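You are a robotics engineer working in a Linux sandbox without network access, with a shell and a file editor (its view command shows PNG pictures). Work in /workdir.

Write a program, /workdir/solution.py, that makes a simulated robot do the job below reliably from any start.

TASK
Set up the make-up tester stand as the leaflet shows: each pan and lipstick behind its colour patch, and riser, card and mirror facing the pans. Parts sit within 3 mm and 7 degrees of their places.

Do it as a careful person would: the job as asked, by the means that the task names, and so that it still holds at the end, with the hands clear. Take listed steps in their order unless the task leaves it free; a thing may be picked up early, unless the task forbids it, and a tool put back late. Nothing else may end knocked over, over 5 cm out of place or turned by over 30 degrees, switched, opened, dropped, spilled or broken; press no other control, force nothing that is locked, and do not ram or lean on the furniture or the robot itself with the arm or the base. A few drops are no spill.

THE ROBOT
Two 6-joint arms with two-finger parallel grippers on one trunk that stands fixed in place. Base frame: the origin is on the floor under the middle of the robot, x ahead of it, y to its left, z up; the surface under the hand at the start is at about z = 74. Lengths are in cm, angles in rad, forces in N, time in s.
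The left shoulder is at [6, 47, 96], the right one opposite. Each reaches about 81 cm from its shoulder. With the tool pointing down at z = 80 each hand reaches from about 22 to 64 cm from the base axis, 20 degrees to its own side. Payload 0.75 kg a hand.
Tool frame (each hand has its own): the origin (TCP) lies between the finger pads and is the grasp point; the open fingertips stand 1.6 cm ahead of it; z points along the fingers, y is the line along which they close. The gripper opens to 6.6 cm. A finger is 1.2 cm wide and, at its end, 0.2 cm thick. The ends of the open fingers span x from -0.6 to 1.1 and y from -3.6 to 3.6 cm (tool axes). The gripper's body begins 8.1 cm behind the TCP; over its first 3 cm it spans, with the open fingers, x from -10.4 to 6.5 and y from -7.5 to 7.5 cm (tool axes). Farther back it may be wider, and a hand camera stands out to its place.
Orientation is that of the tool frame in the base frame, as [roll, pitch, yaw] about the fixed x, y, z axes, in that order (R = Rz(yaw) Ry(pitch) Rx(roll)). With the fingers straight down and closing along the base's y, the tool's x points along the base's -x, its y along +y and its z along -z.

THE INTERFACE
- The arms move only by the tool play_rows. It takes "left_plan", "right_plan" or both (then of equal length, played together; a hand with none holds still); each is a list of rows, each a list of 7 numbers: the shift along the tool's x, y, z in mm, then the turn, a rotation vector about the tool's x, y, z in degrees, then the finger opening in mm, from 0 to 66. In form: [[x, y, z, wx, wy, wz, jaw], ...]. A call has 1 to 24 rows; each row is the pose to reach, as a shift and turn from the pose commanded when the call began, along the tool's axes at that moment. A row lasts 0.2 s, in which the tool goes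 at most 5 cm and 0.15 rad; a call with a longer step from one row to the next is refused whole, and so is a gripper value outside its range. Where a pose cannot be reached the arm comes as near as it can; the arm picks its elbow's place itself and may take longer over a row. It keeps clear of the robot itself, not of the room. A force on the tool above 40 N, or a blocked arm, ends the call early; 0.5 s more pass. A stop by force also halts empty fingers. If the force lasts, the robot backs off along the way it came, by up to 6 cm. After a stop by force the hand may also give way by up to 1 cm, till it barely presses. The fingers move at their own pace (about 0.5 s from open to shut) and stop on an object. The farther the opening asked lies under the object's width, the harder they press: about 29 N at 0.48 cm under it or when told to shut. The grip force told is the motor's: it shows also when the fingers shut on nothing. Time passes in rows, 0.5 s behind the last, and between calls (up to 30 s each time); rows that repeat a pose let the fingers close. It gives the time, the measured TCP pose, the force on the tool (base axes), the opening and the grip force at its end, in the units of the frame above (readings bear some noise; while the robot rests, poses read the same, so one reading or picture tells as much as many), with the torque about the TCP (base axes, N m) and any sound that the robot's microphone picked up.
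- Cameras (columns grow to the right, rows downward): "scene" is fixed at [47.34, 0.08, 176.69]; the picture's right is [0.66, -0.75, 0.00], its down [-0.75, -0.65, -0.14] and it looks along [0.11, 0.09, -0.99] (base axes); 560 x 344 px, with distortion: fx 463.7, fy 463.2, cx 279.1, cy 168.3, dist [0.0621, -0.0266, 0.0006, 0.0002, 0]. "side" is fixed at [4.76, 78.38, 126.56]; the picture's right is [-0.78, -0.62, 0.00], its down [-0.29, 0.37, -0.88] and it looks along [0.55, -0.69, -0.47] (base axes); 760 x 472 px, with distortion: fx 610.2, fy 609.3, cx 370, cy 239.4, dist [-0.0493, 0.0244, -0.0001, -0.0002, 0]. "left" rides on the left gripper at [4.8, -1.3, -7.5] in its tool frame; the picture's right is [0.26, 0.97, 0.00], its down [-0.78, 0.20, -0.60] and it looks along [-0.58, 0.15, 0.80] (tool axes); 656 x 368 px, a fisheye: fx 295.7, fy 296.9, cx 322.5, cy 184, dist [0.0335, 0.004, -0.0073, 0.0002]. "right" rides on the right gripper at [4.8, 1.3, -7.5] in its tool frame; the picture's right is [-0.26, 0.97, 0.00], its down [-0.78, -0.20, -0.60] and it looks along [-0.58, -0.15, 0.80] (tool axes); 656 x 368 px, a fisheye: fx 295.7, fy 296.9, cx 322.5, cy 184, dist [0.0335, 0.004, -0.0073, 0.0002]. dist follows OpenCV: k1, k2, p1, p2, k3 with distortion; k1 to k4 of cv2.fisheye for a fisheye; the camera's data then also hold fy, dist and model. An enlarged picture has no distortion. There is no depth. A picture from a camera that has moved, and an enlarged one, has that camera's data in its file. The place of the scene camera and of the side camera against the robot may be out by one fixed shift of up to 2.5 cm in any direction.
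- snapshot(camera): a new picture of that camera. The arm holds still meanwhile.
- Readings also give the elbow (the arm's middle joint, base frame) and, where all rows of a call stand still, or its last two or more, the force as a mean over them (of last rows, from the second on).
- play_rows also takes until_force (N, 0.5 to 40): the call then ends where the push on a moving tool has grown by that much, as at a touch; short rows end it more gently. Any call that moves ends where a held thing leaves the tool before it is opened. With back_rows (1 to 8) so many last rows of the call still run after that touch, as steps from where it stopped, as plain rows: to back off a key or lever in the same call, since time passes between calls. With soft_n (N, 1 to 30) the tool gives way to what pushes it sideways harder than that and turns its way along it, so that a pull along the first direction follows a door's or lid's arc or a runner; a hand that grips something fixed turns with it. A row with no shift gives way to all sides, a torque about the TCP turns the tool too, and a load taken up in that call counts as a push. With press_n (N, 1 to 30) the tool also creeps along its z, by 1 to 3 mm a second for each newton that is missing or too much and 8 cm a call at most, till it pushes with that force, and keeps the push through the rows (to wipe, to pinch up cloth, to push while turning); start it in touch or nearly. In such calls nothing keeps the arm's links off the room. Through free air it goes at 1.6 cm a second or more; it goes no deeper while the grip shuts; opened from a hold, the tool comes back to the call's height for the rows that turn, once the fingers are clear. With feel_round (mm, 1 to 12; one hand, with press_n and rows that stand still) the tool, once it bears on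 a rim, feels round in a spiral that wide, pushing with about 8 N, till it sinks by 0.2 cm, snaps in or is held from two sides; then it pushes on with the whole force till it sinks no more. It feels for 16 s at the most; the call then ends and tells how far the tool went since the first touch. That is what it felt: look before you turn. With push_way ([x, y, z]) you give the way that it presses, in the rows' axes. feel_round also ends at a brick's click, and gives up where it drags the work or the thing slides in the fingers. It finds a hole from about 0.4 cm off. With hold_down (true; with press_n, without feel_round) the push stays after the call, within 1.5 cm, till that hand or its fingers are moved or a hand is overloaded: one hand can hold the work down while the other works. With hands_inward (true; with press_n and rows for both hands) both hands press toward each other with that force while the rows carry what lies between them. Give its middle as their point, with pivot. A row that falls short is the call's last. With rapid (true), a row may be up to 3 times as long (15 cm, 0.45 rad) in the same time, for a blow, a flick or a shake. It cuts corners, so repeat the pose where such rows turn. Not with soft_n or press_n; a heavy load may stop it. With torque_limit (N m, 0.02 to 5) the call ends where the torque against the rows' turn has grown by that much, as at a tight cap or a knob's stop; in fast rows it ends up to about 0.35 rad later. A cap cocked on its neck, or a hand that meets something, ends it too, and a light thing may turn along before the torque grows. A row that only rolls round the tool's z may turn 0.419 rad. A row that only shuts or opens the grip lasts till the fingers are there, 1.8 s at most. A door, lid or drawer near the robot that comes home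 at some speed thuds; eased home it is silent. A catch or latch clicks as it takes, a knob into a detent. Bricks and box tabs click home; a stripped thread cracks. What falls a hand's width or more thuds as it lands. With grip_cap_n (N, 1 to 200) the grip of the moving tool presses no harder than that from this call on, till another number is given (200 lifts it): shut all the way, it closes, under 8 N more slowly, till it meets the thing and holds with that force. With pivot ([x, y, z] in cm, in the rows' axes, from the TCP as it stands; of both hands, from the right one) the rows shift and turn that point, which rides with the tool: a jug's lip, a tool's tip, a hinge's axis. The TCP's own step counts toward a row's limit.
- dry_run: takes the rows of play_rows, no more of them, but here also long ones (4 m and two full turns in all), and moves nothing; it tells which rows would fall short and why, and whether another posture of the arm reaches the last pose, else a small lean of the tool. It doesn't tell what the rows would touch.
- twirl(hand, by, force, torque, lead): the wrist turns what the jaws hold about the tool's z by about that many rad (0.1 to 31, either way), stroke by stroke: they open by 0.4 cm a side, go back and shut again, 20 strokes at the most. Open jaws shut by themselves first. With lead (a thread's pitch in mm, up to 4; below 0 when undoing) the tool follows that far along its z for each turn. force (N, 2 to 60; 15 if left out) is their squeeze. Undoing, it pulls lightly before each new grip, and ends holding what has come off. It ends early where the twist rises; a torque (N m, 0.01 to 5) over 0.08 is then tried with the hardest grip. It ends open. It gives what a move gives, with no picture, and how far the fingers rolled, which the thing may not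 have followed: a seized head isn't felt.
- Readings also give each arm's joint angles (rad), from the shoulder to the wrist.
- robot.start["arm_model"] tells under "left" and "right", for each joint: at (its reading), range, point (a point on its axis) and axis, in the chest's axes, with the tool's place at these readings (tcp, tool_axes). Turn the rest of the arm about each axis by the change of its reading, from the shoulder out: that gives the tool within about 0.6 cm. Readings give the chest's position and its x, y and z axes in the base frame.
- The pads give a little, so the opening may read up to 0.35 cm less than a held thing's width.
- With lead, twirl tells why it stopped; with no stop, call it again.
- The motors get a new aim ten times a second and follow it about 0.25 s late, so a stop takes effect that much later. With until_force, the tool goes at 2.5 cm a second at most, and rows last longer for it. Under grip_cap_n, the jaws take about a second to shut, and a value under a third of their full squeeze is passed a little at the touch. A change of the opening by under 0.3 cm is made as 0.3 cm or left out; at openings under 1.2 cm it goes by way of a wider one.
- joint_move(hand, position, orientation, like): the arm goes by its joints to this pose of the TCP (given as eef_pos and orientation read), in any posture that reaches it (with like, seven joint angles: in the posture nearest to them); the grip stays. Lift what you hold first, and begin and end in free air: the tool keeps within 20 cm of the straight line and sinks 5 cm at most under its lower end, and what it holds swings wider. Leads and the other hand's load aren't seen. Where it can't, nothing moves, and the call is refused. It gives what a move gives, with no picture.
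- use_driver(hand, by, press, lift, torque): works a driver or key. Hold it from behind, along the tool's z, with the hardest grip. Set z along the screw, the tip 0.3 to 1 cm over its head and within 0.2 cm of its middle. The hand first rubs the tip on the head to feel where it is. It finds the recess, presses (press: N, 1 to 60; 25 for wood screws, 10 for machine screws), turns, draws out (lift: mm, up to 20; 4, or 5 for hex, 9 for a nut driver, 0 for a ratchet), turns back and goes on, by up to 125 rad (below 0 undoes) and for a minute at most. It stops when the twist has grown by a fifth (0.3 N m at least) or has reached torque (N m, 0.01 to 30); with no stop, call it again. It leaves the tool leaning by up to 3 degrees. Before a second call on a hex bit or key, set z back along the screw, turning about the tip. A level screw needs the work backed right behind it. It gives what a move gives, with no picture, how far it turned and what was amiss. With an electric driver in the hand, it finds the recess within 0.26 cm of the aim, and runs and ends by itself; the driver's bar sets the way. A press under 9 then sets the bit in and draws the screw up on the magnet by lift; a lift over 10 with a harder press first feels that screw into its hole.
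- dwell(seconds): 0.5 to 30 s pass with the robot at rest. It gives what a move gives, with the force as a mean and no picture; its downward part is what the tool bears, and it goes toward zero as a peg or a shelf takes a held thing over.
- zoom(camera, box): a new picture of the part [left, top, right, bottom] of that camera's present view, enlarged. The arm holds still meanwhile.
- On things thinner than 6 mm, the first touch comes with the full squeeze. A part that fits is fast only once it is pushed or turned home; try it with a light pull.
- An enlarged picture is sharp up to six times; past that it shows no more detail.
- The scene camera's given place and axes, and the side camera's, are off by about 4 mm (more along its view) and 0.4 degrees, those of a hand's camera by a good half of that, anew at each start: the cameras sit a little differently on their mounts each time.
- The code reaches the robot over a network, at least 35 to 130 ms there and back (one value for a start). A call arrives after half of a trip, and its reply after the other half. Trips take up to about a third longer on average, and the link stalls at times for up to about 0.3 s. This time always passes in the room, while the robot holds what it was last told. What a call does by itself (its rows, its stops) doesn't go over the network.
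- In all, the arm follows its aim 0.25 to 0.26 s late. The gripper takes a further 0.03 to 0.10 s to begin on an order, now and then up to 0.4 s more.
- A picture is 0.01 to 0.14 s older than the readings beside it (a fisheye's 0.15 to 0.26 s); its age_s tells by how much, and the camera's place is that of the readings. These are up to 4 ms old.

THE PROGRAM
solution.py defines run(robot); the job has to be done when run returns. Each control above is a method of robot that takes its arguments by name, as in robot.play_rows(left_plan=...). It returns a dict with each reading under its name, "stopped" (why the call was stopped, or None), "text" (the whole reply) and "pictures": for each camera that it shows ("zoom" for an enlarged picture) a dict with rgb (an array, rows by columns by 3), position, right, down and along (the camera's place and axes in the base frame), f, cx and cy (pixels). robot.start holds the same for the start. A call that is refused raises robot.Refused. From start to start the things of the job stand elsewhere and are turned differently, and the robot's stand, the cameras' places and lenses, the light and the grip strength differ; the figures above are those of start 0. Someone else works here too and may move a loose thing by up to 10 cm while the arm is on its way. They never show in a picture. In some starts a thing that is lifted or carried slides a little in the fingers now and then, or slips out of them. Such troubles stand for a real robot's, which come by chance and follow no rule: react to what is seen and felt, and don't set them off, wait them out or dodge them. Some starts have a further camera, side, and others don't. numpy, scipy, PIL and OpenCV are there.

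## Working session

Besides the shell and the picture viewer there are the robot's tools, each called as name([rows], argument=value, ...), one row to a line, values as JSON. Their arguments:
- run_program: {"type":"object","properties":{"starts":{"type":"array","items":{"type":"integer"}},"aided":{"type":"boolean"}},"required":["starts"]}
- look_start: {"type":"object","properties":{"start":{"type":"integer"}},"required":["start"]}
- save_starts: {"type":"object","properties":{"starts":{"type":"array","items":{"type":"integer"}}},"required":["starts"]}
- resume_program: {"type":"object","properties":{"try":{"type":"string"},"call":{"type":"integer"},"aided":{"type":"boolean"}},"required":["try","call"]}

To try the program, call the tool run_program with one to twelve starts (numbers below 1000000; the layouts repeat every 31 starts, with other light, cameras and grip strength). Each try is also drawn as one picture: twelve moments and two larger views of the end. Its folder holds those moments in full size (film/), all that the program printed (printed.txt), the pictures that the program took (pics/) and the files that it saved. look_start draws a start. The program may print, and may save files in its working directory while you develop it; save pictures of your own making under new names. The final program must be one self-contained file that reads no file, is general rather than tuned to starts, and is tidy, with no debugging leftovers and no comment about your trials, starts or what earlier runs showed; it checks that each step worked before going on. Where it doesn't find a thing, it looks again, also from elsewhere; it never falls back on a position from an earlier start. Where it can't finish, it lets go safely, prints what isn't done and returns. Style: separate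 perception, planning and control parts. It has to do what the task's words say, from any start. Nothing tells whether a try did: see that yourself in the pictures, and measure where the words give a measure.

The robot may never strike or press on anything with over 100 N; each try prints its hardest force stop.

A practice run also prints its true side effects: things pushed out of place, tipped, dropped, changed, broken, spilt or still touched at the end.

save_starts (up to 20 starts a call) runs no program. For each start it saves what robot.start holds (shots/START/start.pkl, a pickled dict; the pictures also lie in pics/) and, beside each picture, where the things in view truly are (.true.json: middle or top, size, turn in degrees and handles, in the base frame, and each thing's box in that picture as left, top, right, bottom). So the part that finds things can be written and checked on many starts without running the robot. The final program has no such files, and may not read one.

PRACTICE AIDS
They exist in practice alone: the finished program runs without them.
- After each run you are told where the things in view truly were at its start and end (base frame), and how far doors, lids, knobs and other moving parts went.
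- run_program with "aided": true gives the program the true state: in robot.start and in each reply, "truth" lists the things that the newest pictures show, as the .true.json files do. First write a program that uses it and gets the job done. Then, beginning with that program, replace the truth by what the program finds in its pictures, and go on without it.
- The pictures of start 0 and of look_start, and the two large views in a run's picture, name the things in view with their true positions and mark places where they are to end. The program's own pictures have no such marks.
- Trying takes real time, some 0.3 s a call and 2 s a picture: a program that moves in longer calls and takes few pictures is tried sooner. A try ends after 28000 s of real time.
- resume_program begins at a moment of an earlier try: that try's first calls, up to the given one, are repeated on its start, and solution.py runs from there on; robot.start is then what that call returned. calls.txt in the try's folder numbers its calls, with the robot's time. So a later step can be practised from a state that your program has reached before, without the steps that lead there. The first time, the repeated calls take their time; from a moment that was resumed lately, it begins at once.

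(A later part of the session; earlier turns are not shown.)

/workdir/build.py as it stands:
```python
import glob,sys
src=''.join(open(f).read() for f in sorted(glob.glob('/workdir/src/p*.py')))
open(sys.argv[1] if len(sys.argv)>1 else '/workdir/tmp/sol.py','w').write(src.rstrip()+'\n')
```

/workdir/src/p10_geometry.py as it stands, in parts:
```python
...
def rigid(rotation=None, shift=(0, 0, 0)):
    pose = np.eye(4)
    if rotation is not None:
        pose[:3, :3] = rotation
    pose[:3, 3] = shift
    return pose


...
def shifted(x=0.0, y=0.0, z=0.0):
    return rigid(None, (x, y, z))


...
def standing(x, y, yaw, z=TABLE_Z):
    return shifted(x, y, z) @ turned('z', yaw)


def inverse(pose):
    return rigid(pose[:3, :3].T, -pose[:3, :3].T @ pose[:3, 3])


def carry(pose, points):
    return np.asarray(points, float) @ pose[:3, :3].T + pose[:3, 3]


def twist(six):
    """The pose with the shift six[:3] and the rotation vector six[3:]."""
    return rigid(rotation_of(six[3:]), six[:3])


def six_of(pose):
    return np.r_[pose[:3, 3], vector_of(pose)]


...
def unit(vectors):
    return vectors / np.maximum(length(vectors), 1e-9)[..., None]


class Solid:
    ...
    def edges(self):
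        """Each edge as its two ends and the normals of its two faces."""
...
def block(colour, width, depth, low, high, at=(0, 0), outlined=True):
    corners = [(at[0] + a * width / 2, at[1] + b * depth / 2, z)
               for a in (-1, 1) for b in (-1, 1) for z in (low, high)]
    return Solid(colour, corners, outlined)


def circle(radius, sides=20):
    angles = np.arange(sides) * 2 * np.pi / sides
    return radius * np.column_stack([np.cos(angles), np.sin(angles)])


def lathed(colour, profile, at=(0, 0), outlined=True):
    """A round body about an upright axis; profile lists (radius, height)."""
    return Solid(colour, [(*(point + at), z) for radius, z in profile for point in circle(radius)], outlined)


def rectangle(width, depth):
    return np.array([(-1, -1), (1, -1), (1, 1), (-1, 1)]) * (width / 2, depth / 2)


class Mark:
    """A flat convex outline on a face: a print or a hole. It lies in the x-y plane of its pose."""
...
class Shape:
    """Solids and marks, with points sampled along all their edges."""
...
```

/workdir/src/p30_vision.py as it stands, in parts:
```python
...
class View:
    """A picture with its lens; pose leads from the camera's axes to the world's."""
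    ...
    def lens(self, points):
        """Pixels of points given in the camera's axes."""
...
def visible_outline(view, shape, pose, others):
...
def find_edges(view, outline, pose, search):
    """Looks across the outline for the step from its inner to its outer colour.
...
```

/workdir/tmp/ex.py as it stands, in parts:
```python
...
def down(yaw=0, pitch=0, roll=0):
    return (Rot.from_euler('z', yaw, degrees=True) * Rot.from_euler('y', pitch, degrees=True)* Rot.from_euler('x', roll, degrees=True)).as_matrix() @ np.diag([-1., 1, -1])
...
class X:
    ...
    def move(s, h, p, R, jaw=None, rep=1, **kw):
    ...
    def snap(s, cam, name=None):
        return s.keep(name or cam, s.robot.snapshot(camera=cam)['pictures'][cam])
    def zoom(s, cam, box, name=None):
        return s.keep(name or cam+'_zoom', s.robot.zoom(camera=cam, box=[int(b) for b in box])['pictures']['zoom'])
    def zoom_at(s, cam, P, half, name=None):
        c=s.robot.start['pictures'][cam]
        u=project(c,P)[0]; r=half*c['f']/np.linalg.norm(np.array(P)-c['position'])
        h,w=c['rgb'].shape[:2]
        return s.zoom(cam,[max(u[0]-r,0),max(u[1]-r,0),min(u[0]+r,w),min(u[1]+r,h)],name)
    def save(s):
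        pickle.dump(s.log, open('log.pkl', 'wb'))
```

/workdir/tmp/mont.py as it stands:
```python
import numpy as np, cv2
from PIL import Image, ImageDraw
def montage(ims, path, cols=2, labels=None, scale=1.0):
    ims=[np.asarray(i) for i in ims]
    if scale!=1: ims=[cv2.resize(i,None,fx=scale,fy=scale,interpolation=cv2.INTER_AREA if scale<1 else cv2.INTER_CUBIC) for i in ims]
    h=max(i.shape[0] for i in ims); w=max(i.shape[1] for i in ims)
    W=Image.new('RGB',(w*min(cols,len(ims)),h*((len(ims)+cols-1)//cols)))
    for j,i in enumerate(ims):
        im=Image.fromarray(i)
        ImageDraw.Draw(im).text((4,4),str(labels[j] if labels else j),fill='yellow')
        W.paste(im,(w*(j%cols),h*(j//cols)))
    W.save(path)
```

View /workdir/tmp/m.png

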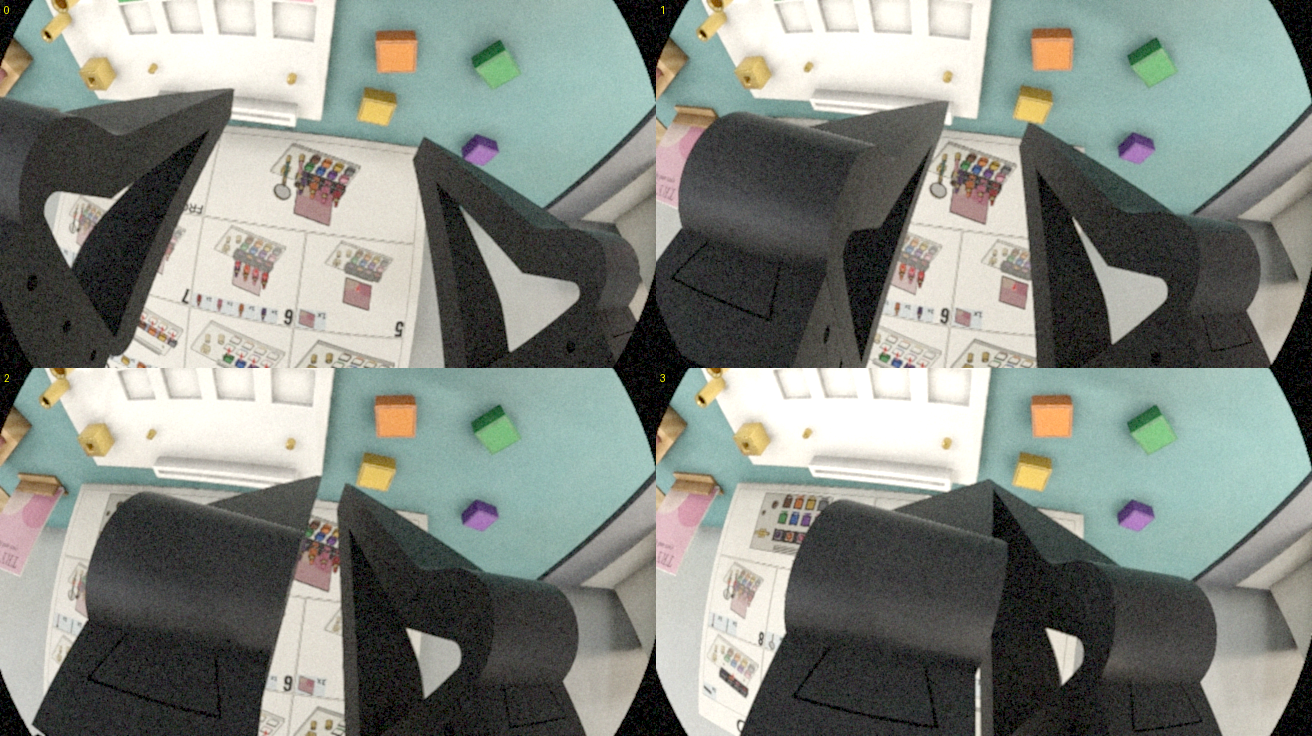

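```bash
cd /workdir; cat >> src/p30_vision.py <<'EOF'
def spread(x=0.0, y=0.0, z=0.0, rx=0.0, ry=0.0, rz=0.0):
    """How far a pose may be off: columns of shifts (cm) and turns (given in degrees)."""
    sizes = np.r_[x, y, z, np.radians([rx, ry, rz])]
    return np.diag(sizes)[:, sizes > 0]


def moved_spread(columns, frame):
    """A spread given in the axes of frame, in the axes in which frame itself is given."""
    turn = frame[:3, :3] @ columns[3:]
    return np.vstack([frame[:3, :3] @ columns[:3] + np.cross(frame[:3, 3], turn.T).T, turn])


@dataclass
class Fit:
    """A shape's pose, free within spread (its own axes), and how well the picture bears it out."""
    shape: Shape
    pose: np.ndarray
    spread: np.ndarray = field(default_factory=spread)
    seen: int = 0
    share: float = 0.0
    doubt: np.ndarray = None


def fit_shapes(view, fits, others=(), riders=(), camera_spread=None, searches=(10, 6, 3, 3)):
    """Moves the shapes, and the camera within camera_spread (its own axes), onto the picture's edges.

    others are bodies that stand in the world, riders are bodies given in the camera's axes.
    Gives the camera's remaining covariance.
    """
    spreads = [spread() if camera_spread is None else camera_spread, *(fit.spread for fit in fits)]
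    bounds = np.cumsum([0, *(columns.shape[1] for columns in spreads)])
    slots = [slice(*pair) for pair in zip(bounds, bounds[1:])]
    origins, state = [view.pose, *(fit.pose for fit in fits)], np.zeros(bounds[-1])
    information = np.eye(len(state))
    for search in searches:
        around = [*others, *((shape, view.pose @ pose) for shape, pose in riders)]
        found = []
        for fit in fits:
            rest = [(other.shape, other.pose) for other in fits if other is not fit]
            outline = visible_outline(view, fit.shape, fit.pose, around + rest)
            found.append((outline.points, *find_edges(view, outline, fit.pose, search)))
        for tolerance in np.geomspace(0.8 * search, max(0.3 * search, 0.8), 4):
            information, pull = np.eye(len(state)), -state
            for index, (fit, (points, pixels, normal, weight)) in enumerate(zip(fits, found), 1):
                to_camera = inverse(view.pose) @ fit.pose
                seen = carry(to_camera, points)
                miss = ((pixels - view.lens(seen)) * normal).sum(1)
                slope = np.column_stack([((view.lens(seen + 1e-3 * axis) - view.lens(seen)) * normal).sum(1) / 1e-3
                                         for axis in np.eye(3)])
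                own_slope = slope @ to_camera[:3, :3]
                jacobian = np.zeros((len(points), len(state)))
                jacobian[:, slots[0]] = -np.hstack([slope, np.cross(seen, slope)]) @ spreads[0]
                jacobian[:, slots[index]] = np.hstack([own_slope, np.cross(points, own_slope)]) @ spreads[index]
                trust = weight / (1 + (miss / tolerance) ** 2) ** 2 / (1.2 * tolerance) ** 2
                information += jacobian.T @ (trust[:, None] * jacobian)
                pull += jacobian.T @ (trust * miss)
                fit.seen = len(points)
                fit.share = np.mean((weight > 0.2) & (np.abs(miss) < 1.6)) if len(points) else 0.0
            state += np.linalg.solve(information, pull)
            poses = [origin @ twist(columns @ state[slot]) for origin, columns, slot in zip(origins, spreads, slots)]
            view.pose = poses[0]
            for fit, pose in zip(fits, poses[1:]):
                fit.pose = pose
    covariance = np.linalg.inv(information)
    doubts = [columns @ covariance[slot, slot] @ columns.T for columns, slot in zip(spreads, slots)]
    for fit, doubt in zip(fits, doubts[1:]):
        fit.doubt = np.sqrt(np.diag(doubt))
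    return doubts[0]


EOF
python3 build.py
cat > tmp/dbg.py <<'EOF'
import sys; sys.path.insert(0,'/workdir/tmp')
import pickle, json, glob
from sol import *
from mont import montage
from PIL import Image
np.set_printoptions(precision=2,suppress=True,linewidth=170)
def overlay(view,bodies,others=(),scale=1,edges=True,gamma=0.8):
    im=np.uint8(255*np.clip(view.image/1.25,0,1)**gamma)
    im=cv2.resize(im,None,fx=scale,fy=scale,interpolation=cv2.INTER_CUBIC) if scale!=1 else im.copy()
    for i,(sh,po) in enumerate(bodies):
        o=visible_outline(view,sh,po,[b for j,b in enumerate(bodies) if j!=i]+list(others))
        if not len(o.points): continue
        u=view.pixels(carry(po,o.points)); px,n,w=find_edges(view,o,po,3)
        good=(w>0.2)&(np.abs(((px-u)*n).sum(1))<1.6)
        for p,g in zip((u+.5)*scale-.5,good):
            cv2.circle(im,(int(p[0]*16),int(p[1]*16)),10,(0,255,0) if g else (255,0,0),-1,cv2.LINE_AA,4)
    return im
def truth(i):
    T={}
    for c in ['scene','side','left','right']:
        for t in json.load(open(f'/workdir/shots/{i%31}/pics/000_{c}.true.json'))['things']: T[t['name']]=t
    return T
def tpose(t): return standing(*t['centre'][:2],t['yaw'])
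def toolpose(r,h): return rigid(Rotation.from_euler('xyz',r[h+'_orientation']).as_matrix(),r[h+'_eef_pos'])
EOF
cat > tmp/geo.py <<'EOF'
from dbg import *
G=dict(top=1.2,foot=0.1,pu=-3.5,pitch=4.0,pv0=-3.13,pv1=-7.63,pw=2.4,pd=0.55,pinu=-3.5,pins=6.0,pinv=3.4,pinr=0.35,pinh=0.8,
 su=8.55,sv=3.6,sw=2.4,sh=3.2,bu=6.8,bv=-4.8,br=0.95,bh=4.2,tu=10.3,tv=-2.15,tr=0.75,th=4.2,ru=-3.5,rv=7.0,rw=13,rd=1.5,rh=2.6,W=24,D=16.4)
def make(g):
    t=g['top']
    S=[block('white',g['W'],g['D'],g['foot'],t),block('white',g['rw'],g['rd'],t,g['rh'],(g['ru'],g['rv'])),block('brass',g['sw'],g['sw'],t,g['sh'],(g['su'],g['sv'])),
       lathed('brass',[(g['br'],t),(g['br'],g['bh'])],(g['bu'],g['bv'])),lathed('brass',[(g['tr'],t),(g['tr'],g['th'])],(g['tu'],g['tv']))]
    S+=[lathed('brass',[(g['pinr'],t),(g['pinr'],t+g['pinh']-.2),(g['pinr']-.15,t+g['pinh'])],(g['pinu']+s*g['pins'],g['pinv'])) for s in(-1,1)]
    M=[Mark(c,'white',rectangle(g['pw'],g['pd']),shifted(g['pu']+(i-1.5)*g['pitch'],v,t+.005)) for v,row in((g['pv0'],['pink','purple','blue','green']),(g['pv1'],['grey','gold','orange','brown'])) for i,c in enumerate(row)]
    return Shape(S,M)
EOF
python3 - <<'EOF'
import sys; sys.path.insert(0,'tmp')
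from geo import *
import time
B=make(G); ims=[]
for run,st in (('006_start21',21),('006_start22',22)):
    L=pickle.load(open(f'runs/{run}/log.pkl','rb')); T=truth(st)
    for i in (1,11):
        v=View(L[i][1]); 
        if st==21 and i==1: v.pose=shifted(-2.2,.8,-1.5)@v.pose
        best=None; p0=v.pose; t=time.time()
        for dx in (-1.5,0,1.5):
          for dy in (-1.5,0,1.5):
            v.pose=shifted(dx,dy,0)@p0
            f=Fit(B,tpose(T['white tester base']))
            fit_shapes(v,[f],camera_spread=spread(1.5,1.5,1.5,.4,.4,.4),searches=(25,12,6,3,3))
            if best is None or f.share>best[0]: best=(f.share,v.pose)
        v.pose=best[1]; print(best[0],f.seen,six_of(inverse(v.told_pose)@v.pose),time.time()-t)
        ims.append(overlay(v,[(B,f.pose)],scale=760/v.size[0]))
montage(ims,'tmp/m.png')
EOF
```

```text
0.821917808219178 633 [-0.86  2.6   1.15  0.01  0.01  0.  ] 1.2441678047180176
0.6755555555555556 676 [ 0.67  1.47 -1.71  0.    0.    0.  ] 1.0965874195098877
0.8538732394366197 577 [-0.44 -1.28  0.21  0.   -0.01  0.01] 0.9538173675537109
0.3842857142857143 700 [ 1.56  1.01 -0.61 -0.   -0.   -0.  ] 1.0074512958526611
```

View /workdir/tmp/m.png

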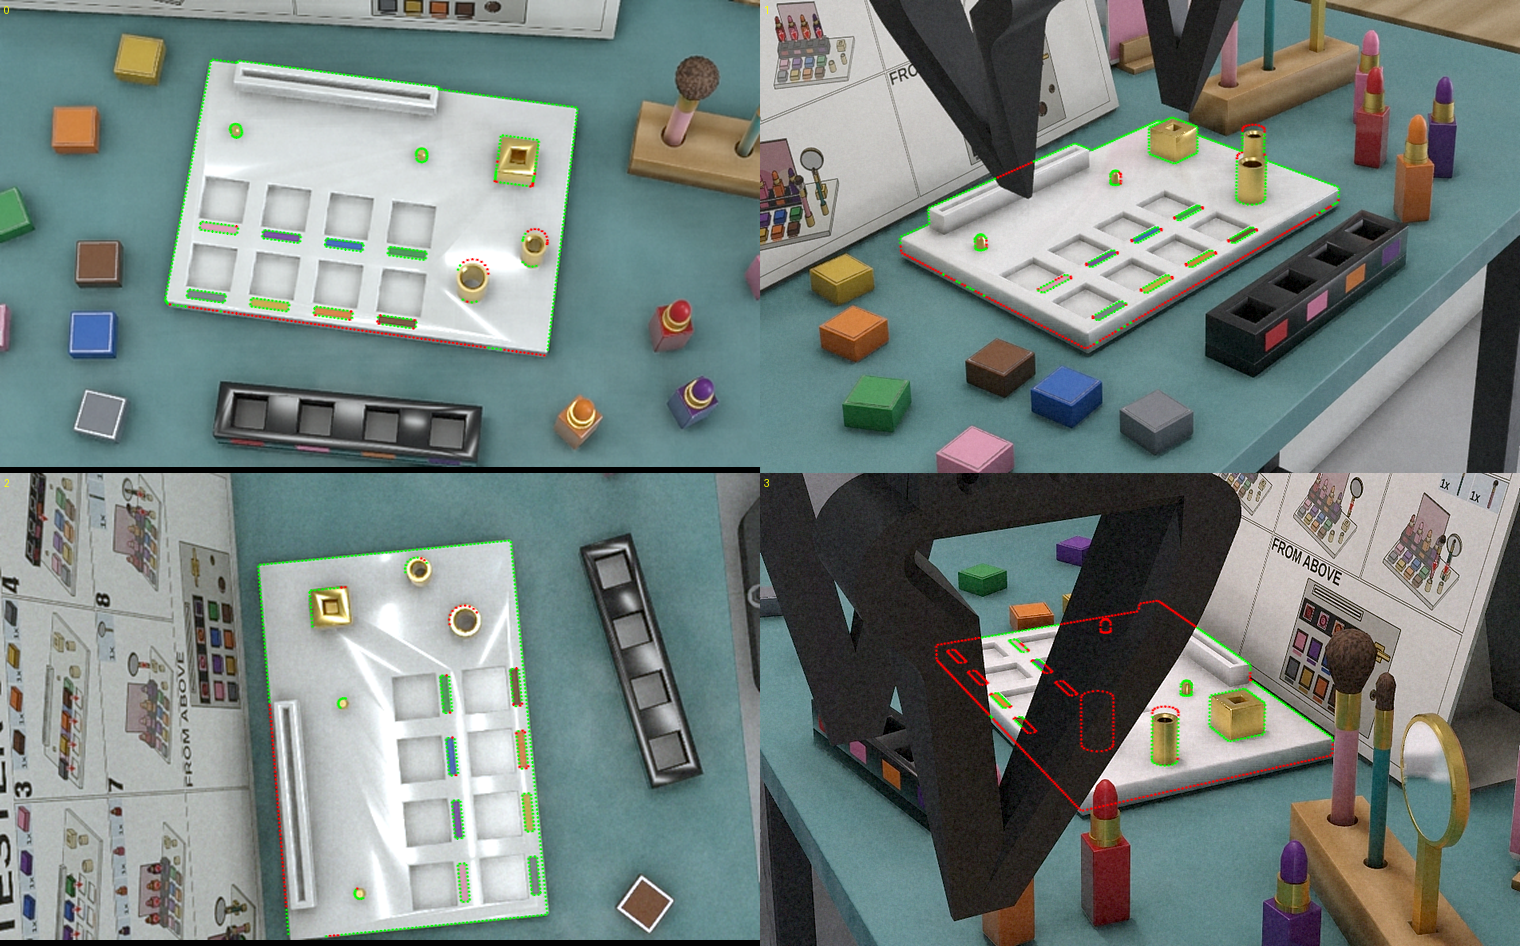

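```bash
cd /workdir; cat > tmp/rect2.py <<'EOF'
from dbg import *
def rectv(v,origin,ex,ey,ur,vr,res,gamma=.8,step=1):
    us=np.arange(ur[0],ur[1],res)+res/2; vs=np.arange(vr[1],vr[0],-res)-res/2
    U,V=np.meshgrid(us,vs); P=np.asarray(origin)+U[...,None]*np.asarray(ex)+V[...,None]*np.asarray(ey)
    uv=v.pixels(P).astype('f4')
    im=cv2.remap(v.image,uv[...,0],uv[...,1],cv2.INTER_CUBIC)
    im=np.ascontiguousarray(np.uint8(255*np.clip(im/1.25,0,1)**gamma))
    if step:
      for u in np.arange(np.ceil(ur[0]),ur[1],step):
        x=int((u-ur[0])/res); im[::6,x]=(255,0,0); cv2.putText(im,f'{u:g}',(x+2,10),0,0.35,(255,255,0))
      for w in np.arange(np.ceil(vr[0]),vr[1],step):
        y=min(int((vr[1]-w)/res),len(im)-1); im[y,::6]=(255,0,0); cv2.putText(im,f'{w:g}',(2,y-2),0,0.35,(255,255,0))
    return im
EOF
python3 - <<'EOF'
import sys; sys.path.insert(0,'tmp')
from geo import *
from rect2 import *
G.update(th=3.8,top=1.3,foot=.2)
B=make(G); L=pickle.load(open('runs/006_start22/log.pkl','rb')); T=truth(22)
v=View(L[11][1]); v.pose=v.told_pose@twist(np.array([1.56,1.01,-.61,0,0,0])); f=Fit(B,tpose(T['white tester base']))
fit_shapes(v,[f],camera_spread=spread(1.5,1.5,1.5,.4,.4,.4),searches=(12,6,3,3)); pose=v.pose; print(f.share)
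a=np.radians(-103); ex=np.array([np.cos(a),np.sin(a),0]); ez=np.array([0,0,1.])
v=View(L[17][1]); v.pose=pose
i1=rectv(v,[57.6,-13.4,74],ex,ez,(-8,9),(0,15),0.022)
v=View(L[19][1]); v.pose=pose
d=np.array([45.9,-7.6,0])-pose[:3,3]; d[2]=0; d=unit(d)
i2=rectv(v,[45.9,-7.6,74],[d[1],-d[0],0],ez,(-2,2),(-1,14),0.022)
v=View(L[18][1]); v.pose=pose
# card top corners
S=View(L[8][1]); print(L[8][0])
s0=View(L[1][1]); s0.pose=s0.told_pose@twist(np.array([-.44,-1.28,.21,0,-.01,.01])); fit_shapes(s0,[f],camera_spread=spread(1.5,1.5,1.5,.4,.4,.4),searches=(25,12,6,3,3)); S.pose=s0.pose
def hit(v,px,z):
    r=v.pose[:3,:3]@np.r_[(np.array(px)-v.centre)/v.focal,1]; return v.pose[:3,3]+r*(z-v.pose[2,3])/r[2]
print([hit(v,p,74.3) for p in ((262,352),(556,447))])
a,b=hit(v,(262,352),74.4),hit(v,(556,447),74.4)
i3=rectv(v,[*((a+b)/2)[:2],74],unit(b-a),ez,(-7,7),(-1,14),0.022)
Image.fromarray(np.hstack([i1,i2,i3])).save('tmp/m.png')
EOF
```

```text
0.39136690647482014
scene_card
[array([ 66.85, -12.35,  74.3 ]), array([ 72.28, -22.9 ,  74.3 ])]
```

View /workdir/tmp/m.png

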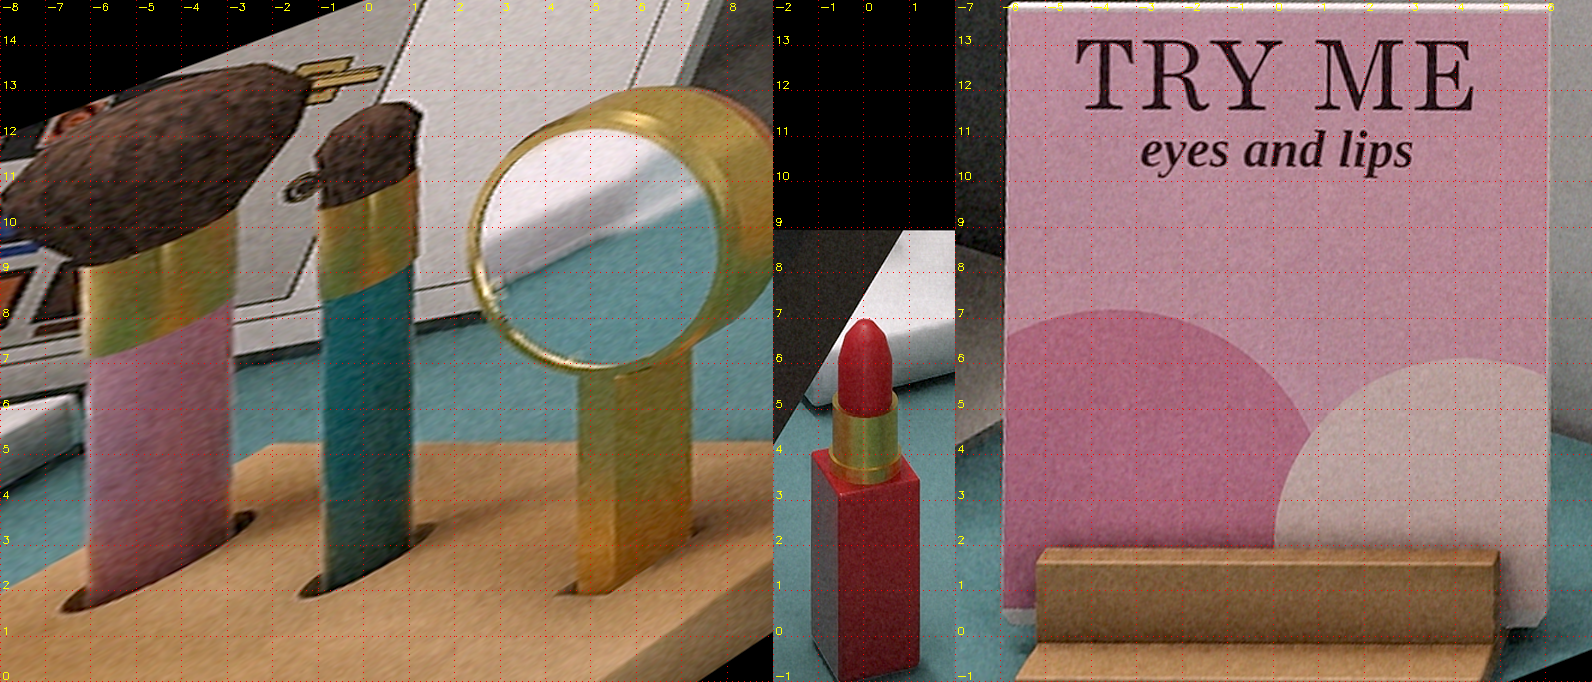

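```bash
cd /workdir; cat > solution.py <<'EOF'
import sys; sys.path.insert(0,'/workdir/tmp')
from ex import *
def run(robot):
    x=X(robot)
    T={t['name']:t for t in robot.start['truth']}
    x.move('left',[22,50,112],down()); x.move('right',[22,-35,112],down())
    b=np.array(T['white tester base']['centre']); b[2]=75
    sl=np.array(T['slim eyeshadow brush']['centre'])
    for cam in ['scene','side']:
        x.zoom_at(cam,b,15,cam+'_base')
        for dx,dy in [(-3,6),(-3,-6),(4,6),(4,-6)]:
            x.zoom_at(cam,b+[dx,dy,0],6.5,cam+'_tile')
        x.zoom_at(cam,T['black lipstick riser']['centre'],8,cam+'_riser')
        x.zoom_at(cam,sl,9,cam+'_holder')
        x.zoom_at(cam,sl+[12,0,0],12,cam+'_card')
        x.zoom_at(cam,T['red tester lipstick']['centre'],6,cam+'_lip')
        x.zoom_at(cam,T['orange eyeshadow pan']['centre'],6,cam+'_pan')
    c=robot.start['pictures']['side']['position']
    if c[1]<0:
        p=np.array([40,-15,97.]); az=np.degrees(np.arctan2(*(p-c)[1::-1]))
        for yaw in (az,az-90):
            x.move('right',p,down(yaw),rep=2)
            x.zoom_at('side',p+[0,0,8],15,'grip')
        x.move('right',p,down(az-90),jaw=0,rep=2); x.zoom_at('side',p+[0,0,8],15,'grip')
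        x.move('right',p,down(0),jaw=66,rep=2); x.zoom_at('scene',p+[0,0,8],15,'grip')
        x.snap('right'); x.zoom('right',[200,0,450,130],'ztest'); x.zoom('right',[100,0,550,200],'ztest')
    x.save()
EOF
```

```text
(no output)
```

run_program(starts=[29,1], aided=true)

```text
start 29: the program ran to its end; ended at 22 s after 37 calls; force stops 0; side effects: none; picture: runs/008_start29/film.png
truly, at the start (base frame, cm): white tester base middle [56.2, 14.2, 76.1], turned -91.0 degrees; black lipstick riser middle [40.4, 16.9, 75.4], turned -80.0 degrees; blue eyeshadow pan middle [42.0, 33.0, 74.7], turned -47.0 degrees; grey eyeshadow pan middle [39.9, 38.7, 74.7], turned -71.0 degrees; brown eyeshadow pan middle [48.2, 29.7, 74.7], turned -65.0 degrees; pink eyeshadow pan middle [44.7, 39.4, 74.7], turned -84.0 degrees; orange eyeshadow pan middle [54.6, 30.9, 74.7], turned -102.0 degrees; green eyeshadow pan middle [55.7, 43.6, 74.7], turned 152.0 degrees; gold eyeshadow pan middle [54.5, 35.8, 74.7], turned -74.0 degrees; purple eyeshadow pan middle [59.7, 35.1, 74.7], turned -74.0 degrees; orange tester lipstick middle [42.3, -7.3, 77.7], turned -88.0 degrees; purple tester lipstick middle [40.2, -12.1, 77.7], turned -88.0 degrees; red tester lipstick middle [39.3, -1.1, 77.7], turned -69.0 degrees; pink tester lipstick middle [38.1, -7.9, 77.7], turned -79.0 degrees; big blusher brush middle [54.8, -4.0, 80.9], turned -75.0 degrees; slim eyeshadow brush middle [55.9, -8.3, 80.7], turned -75.0 degrees
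truly, at the end (base frame, cm): white tester base middle [56.2, 14.2, 76.1], turned -91.0 degrees; black lipstick riser middle [40.4, 16.9, 75.4], turned -80.0 degrees; blue eyeshadow pan middle [42.0, 33.0, 74.7], turned -47.0 degrees; grey eyeshadow pan middle [39.9, 38.7, 74.7], turned -71.0 degrees; brown eyeshadow pan middle [48.2, 29.7, 74.7], turned -65.0 degrees; pink eyeshadow pan middle [44.7, 39.4, 74.7], turned -84.0 degrees; orange eyeshadow pan middle [54.6, 30.9, 74.7], turned -102.0 degrees; green eyeshadow pan middle [55.7, 43.6, 74.7], turned 152.0 degrees; gold eyeshadow pan middle [54.5, 35.8, 74.7], turned -74.0 degrees; purple eyeshadow pan middle [59.7, 35.1, 74.7], turned -74.0 degrees; orange tester lipstick middle [42.3, -7.3, 77.7], turned -88.0 degrees; purple tester lipstick middle [40.2, -12.1, 77.7], turned -88.0 degrees; red tester lipstick middle [39.3, -1.1, 77.7], turned -69.0 degrees; pink tester lipstick middle [38.1, -7.9, 77.7], turned -79.0 degrees; big blusher brush middle [54.8, -4.0, 80.9], turned -75.0 degrees; slim eyeshadow brush middle [55.9, -8.3, 80.7], turned -75.0 degrees

start 1: the program ran to its end; ended at 7 s after 22 calls; force stops 0; side effects: none; picture: runs/008_start1/film.png
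truly, at the start (base frame, cm): white tester base middle [56.1, 13.4, 76.1], turned -90.0 degrees; black lipstick riser middle [41.3, 12.0, 75.4], turned -110.0 degrees; blue eyeshadow pan middle [41.5, 29.7, 74.7], turned -98.0 degrees; grey eyeshadow pan middle [43.1, 35.0, 74.7], turned 95.0 degrees; brown eyeshadow pan middle [39.9, 24.0, 74.7], turned -75.0 degrees; pink eyeshadow pan middle [47.7, 32.7, 74.7], turned -88.0 degrees; orange eyeshadow pan middle [54.0, 33.6, 74.7], turned -97.0 degrees; green eyeshadow pan middle [47.4, 40.3, 74.7], turned -100.0 degrees; gold eyeshadow pan middle [60.2, 31.1, 74.7], turned -123.0 degrees; purple eyeshadow pan middle [63.1, 38.5, 74.7], turned -68.0 degrees; orange tester lipstick middle [40.4, 0.3, 77.7], turned -50.0 degrees; purple tester lipstick middle [44.5, -15.2, 77.7], turned -109.0 degrees; red tester lipstick middle [44.9, -0.7, 77.7], turned -77.0 degrees; pink tester lipstick middle [39.5, -10.0, 77.7], turned -59.0 degrees; big blusher brush middle [55.5, -8.7, 80.9], turned -82.0 degrees; slim eyeshadow brush middle [56.1, -13.2, 80.7], turned -82.0 degrees
truly, at the end (base frame, cm): white tester base middle [56.1, 13.4, 76.1], turned -90.0 degrees; black lipstick riser middle [41.3, 12.0, 75.4], turned -110.0 degrees; blue eyeshadow pan middle [41.5, 29.7, 74.7], turned -98.0 degrees; grey eyeshadow pan middle [43.1, 35.0, 74.7], turned 95.0 degrees; brown eyeshadow pan middle [39.9, 24.0, 74.7], turned -75.0 degrees; pink eyeshadow pan middle [47.7, 32.7, 74.7], turned -88.0 degrees; orange eyeshadow pan middle [54.0, 33.6, 74.7], turned -97.0 degrees; green eyeshadow pan middle [47.4, 40.3, 74.7], turned -100.0 degrees; gold eyeshadow pan middle [60.2, 31.1, 74.7], turned -123.0 degrees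; purple eyeshadow pan middle [63.1, 38.5, 74.7], turned -68.0 degrees; orange tester lipstick middle [40.4, 0.3, 77.7], turned -50.0 degrees; purple tester lipstick middle [44.5, -15.2, 77.7], turned -109.0 degrees; red tester lipstick middle [44.9, -0.7, 77.7], turned -77.0 degrees; pink tester lipstick middle [39.5, -10.0, 77.7], turned -59.0 degrees; big blusher brush middle [55.5, -8.7, 80.9], turned -82.0 degrees; slim eyeshadow brush middle [56.1, -13.2, 80.7], turned -82.0 degrees
```

```bash
cd /workdir; python3 - <<'EOF'
import sys; sys.path.insert(0,'tmp')
from rect2 import *
L=pickle.load(open(glob.glob('runs/*_start29/log.pkl')[-1],'rb'))
ims=[]
for k,(n,p,r) in enumerate([l for l in L if l[0]=='grip'][:3]):
    v=View(p); T=toolpose(r,'right')
    ex=T[:3,1] if k==0 else T[:3,0]
    ims.append(rectv(v,T[:3,3],ex,-T[:3,2],(-13,13),(-4,24),0.045,gamma=.5,step=2))
for n,p,r in L:
    if n=='ztest': print({k:v for k,v in p.items() if k in('f','cx','cy')},p['rgb'].shape)
montage(ims,'tmp/m.png',cols=3)
EOF
```

```text
{'f': 641.7, 'cx': 320.4, 'cy': 627.9} (656, 656, 3)
{'f': 299.8, 'cx': 322.2, 'cy': 452.3} (656, 656, 3)
```

View /workdir/tmp/m.png

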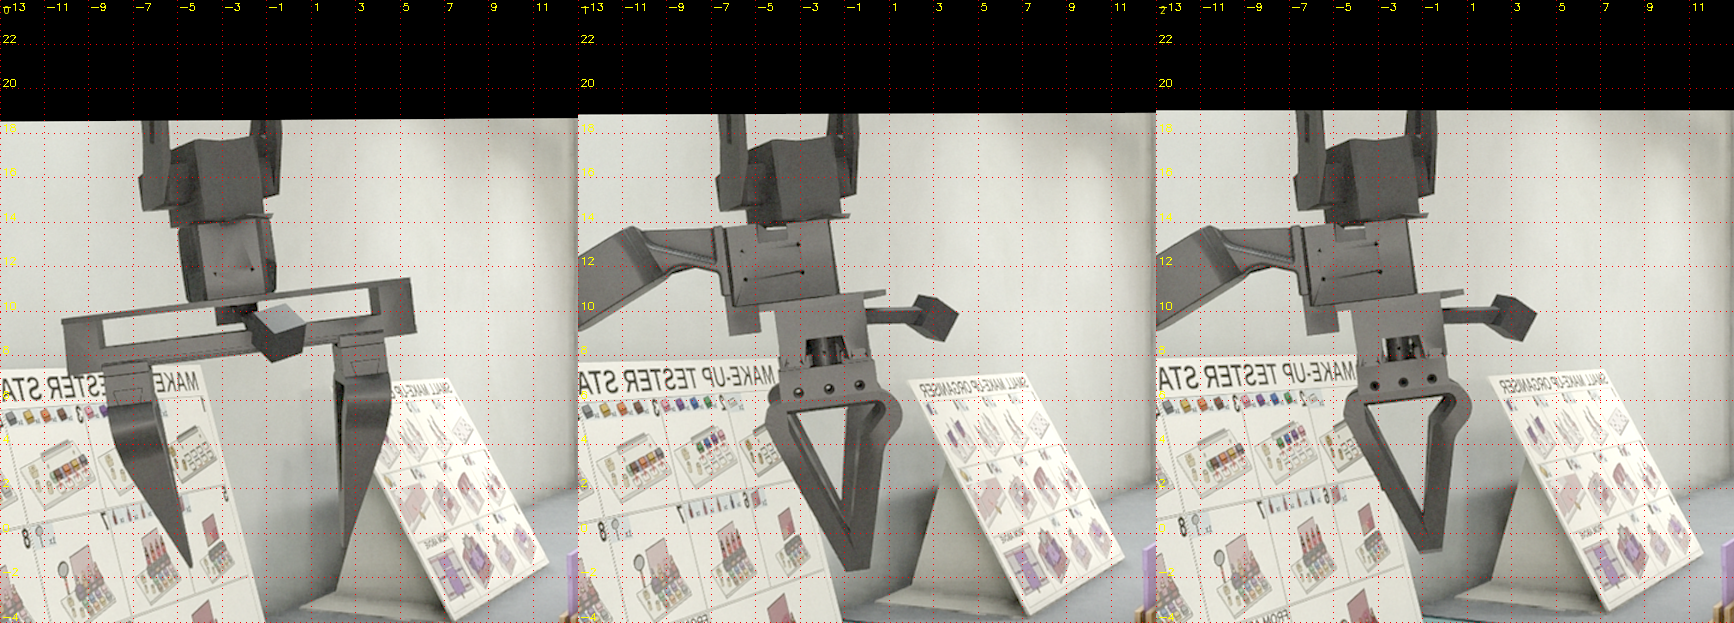

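```bash
cd /workdir; python3 - <<'EOF'
import sys; sys.path.insert(0,'tmp')
from rect2 import *
L=pickle.load(open(glob.glob('runs/*_start29/log.pkl')[-1],'rb'))
n,p,r=[l for l in L if l[0]=='grip'][3]; v=View(p); T=toolpose(r,'right')
ims=[rectv(v,T[:3,3]-10*T[:3,2],T[:3,0],T[:3,1],(-18,10),(-14,14),0.055,gamma=.5,step=2)]
ims+=[cv2.resize(p['rgb'],(510,510),interpolation=cv2.INTER_AREA) for n,p,r in L if n=='ztest']
montage(ims,'tmp/m.png',cols=3)
EOF
```

```text
(no output)
```

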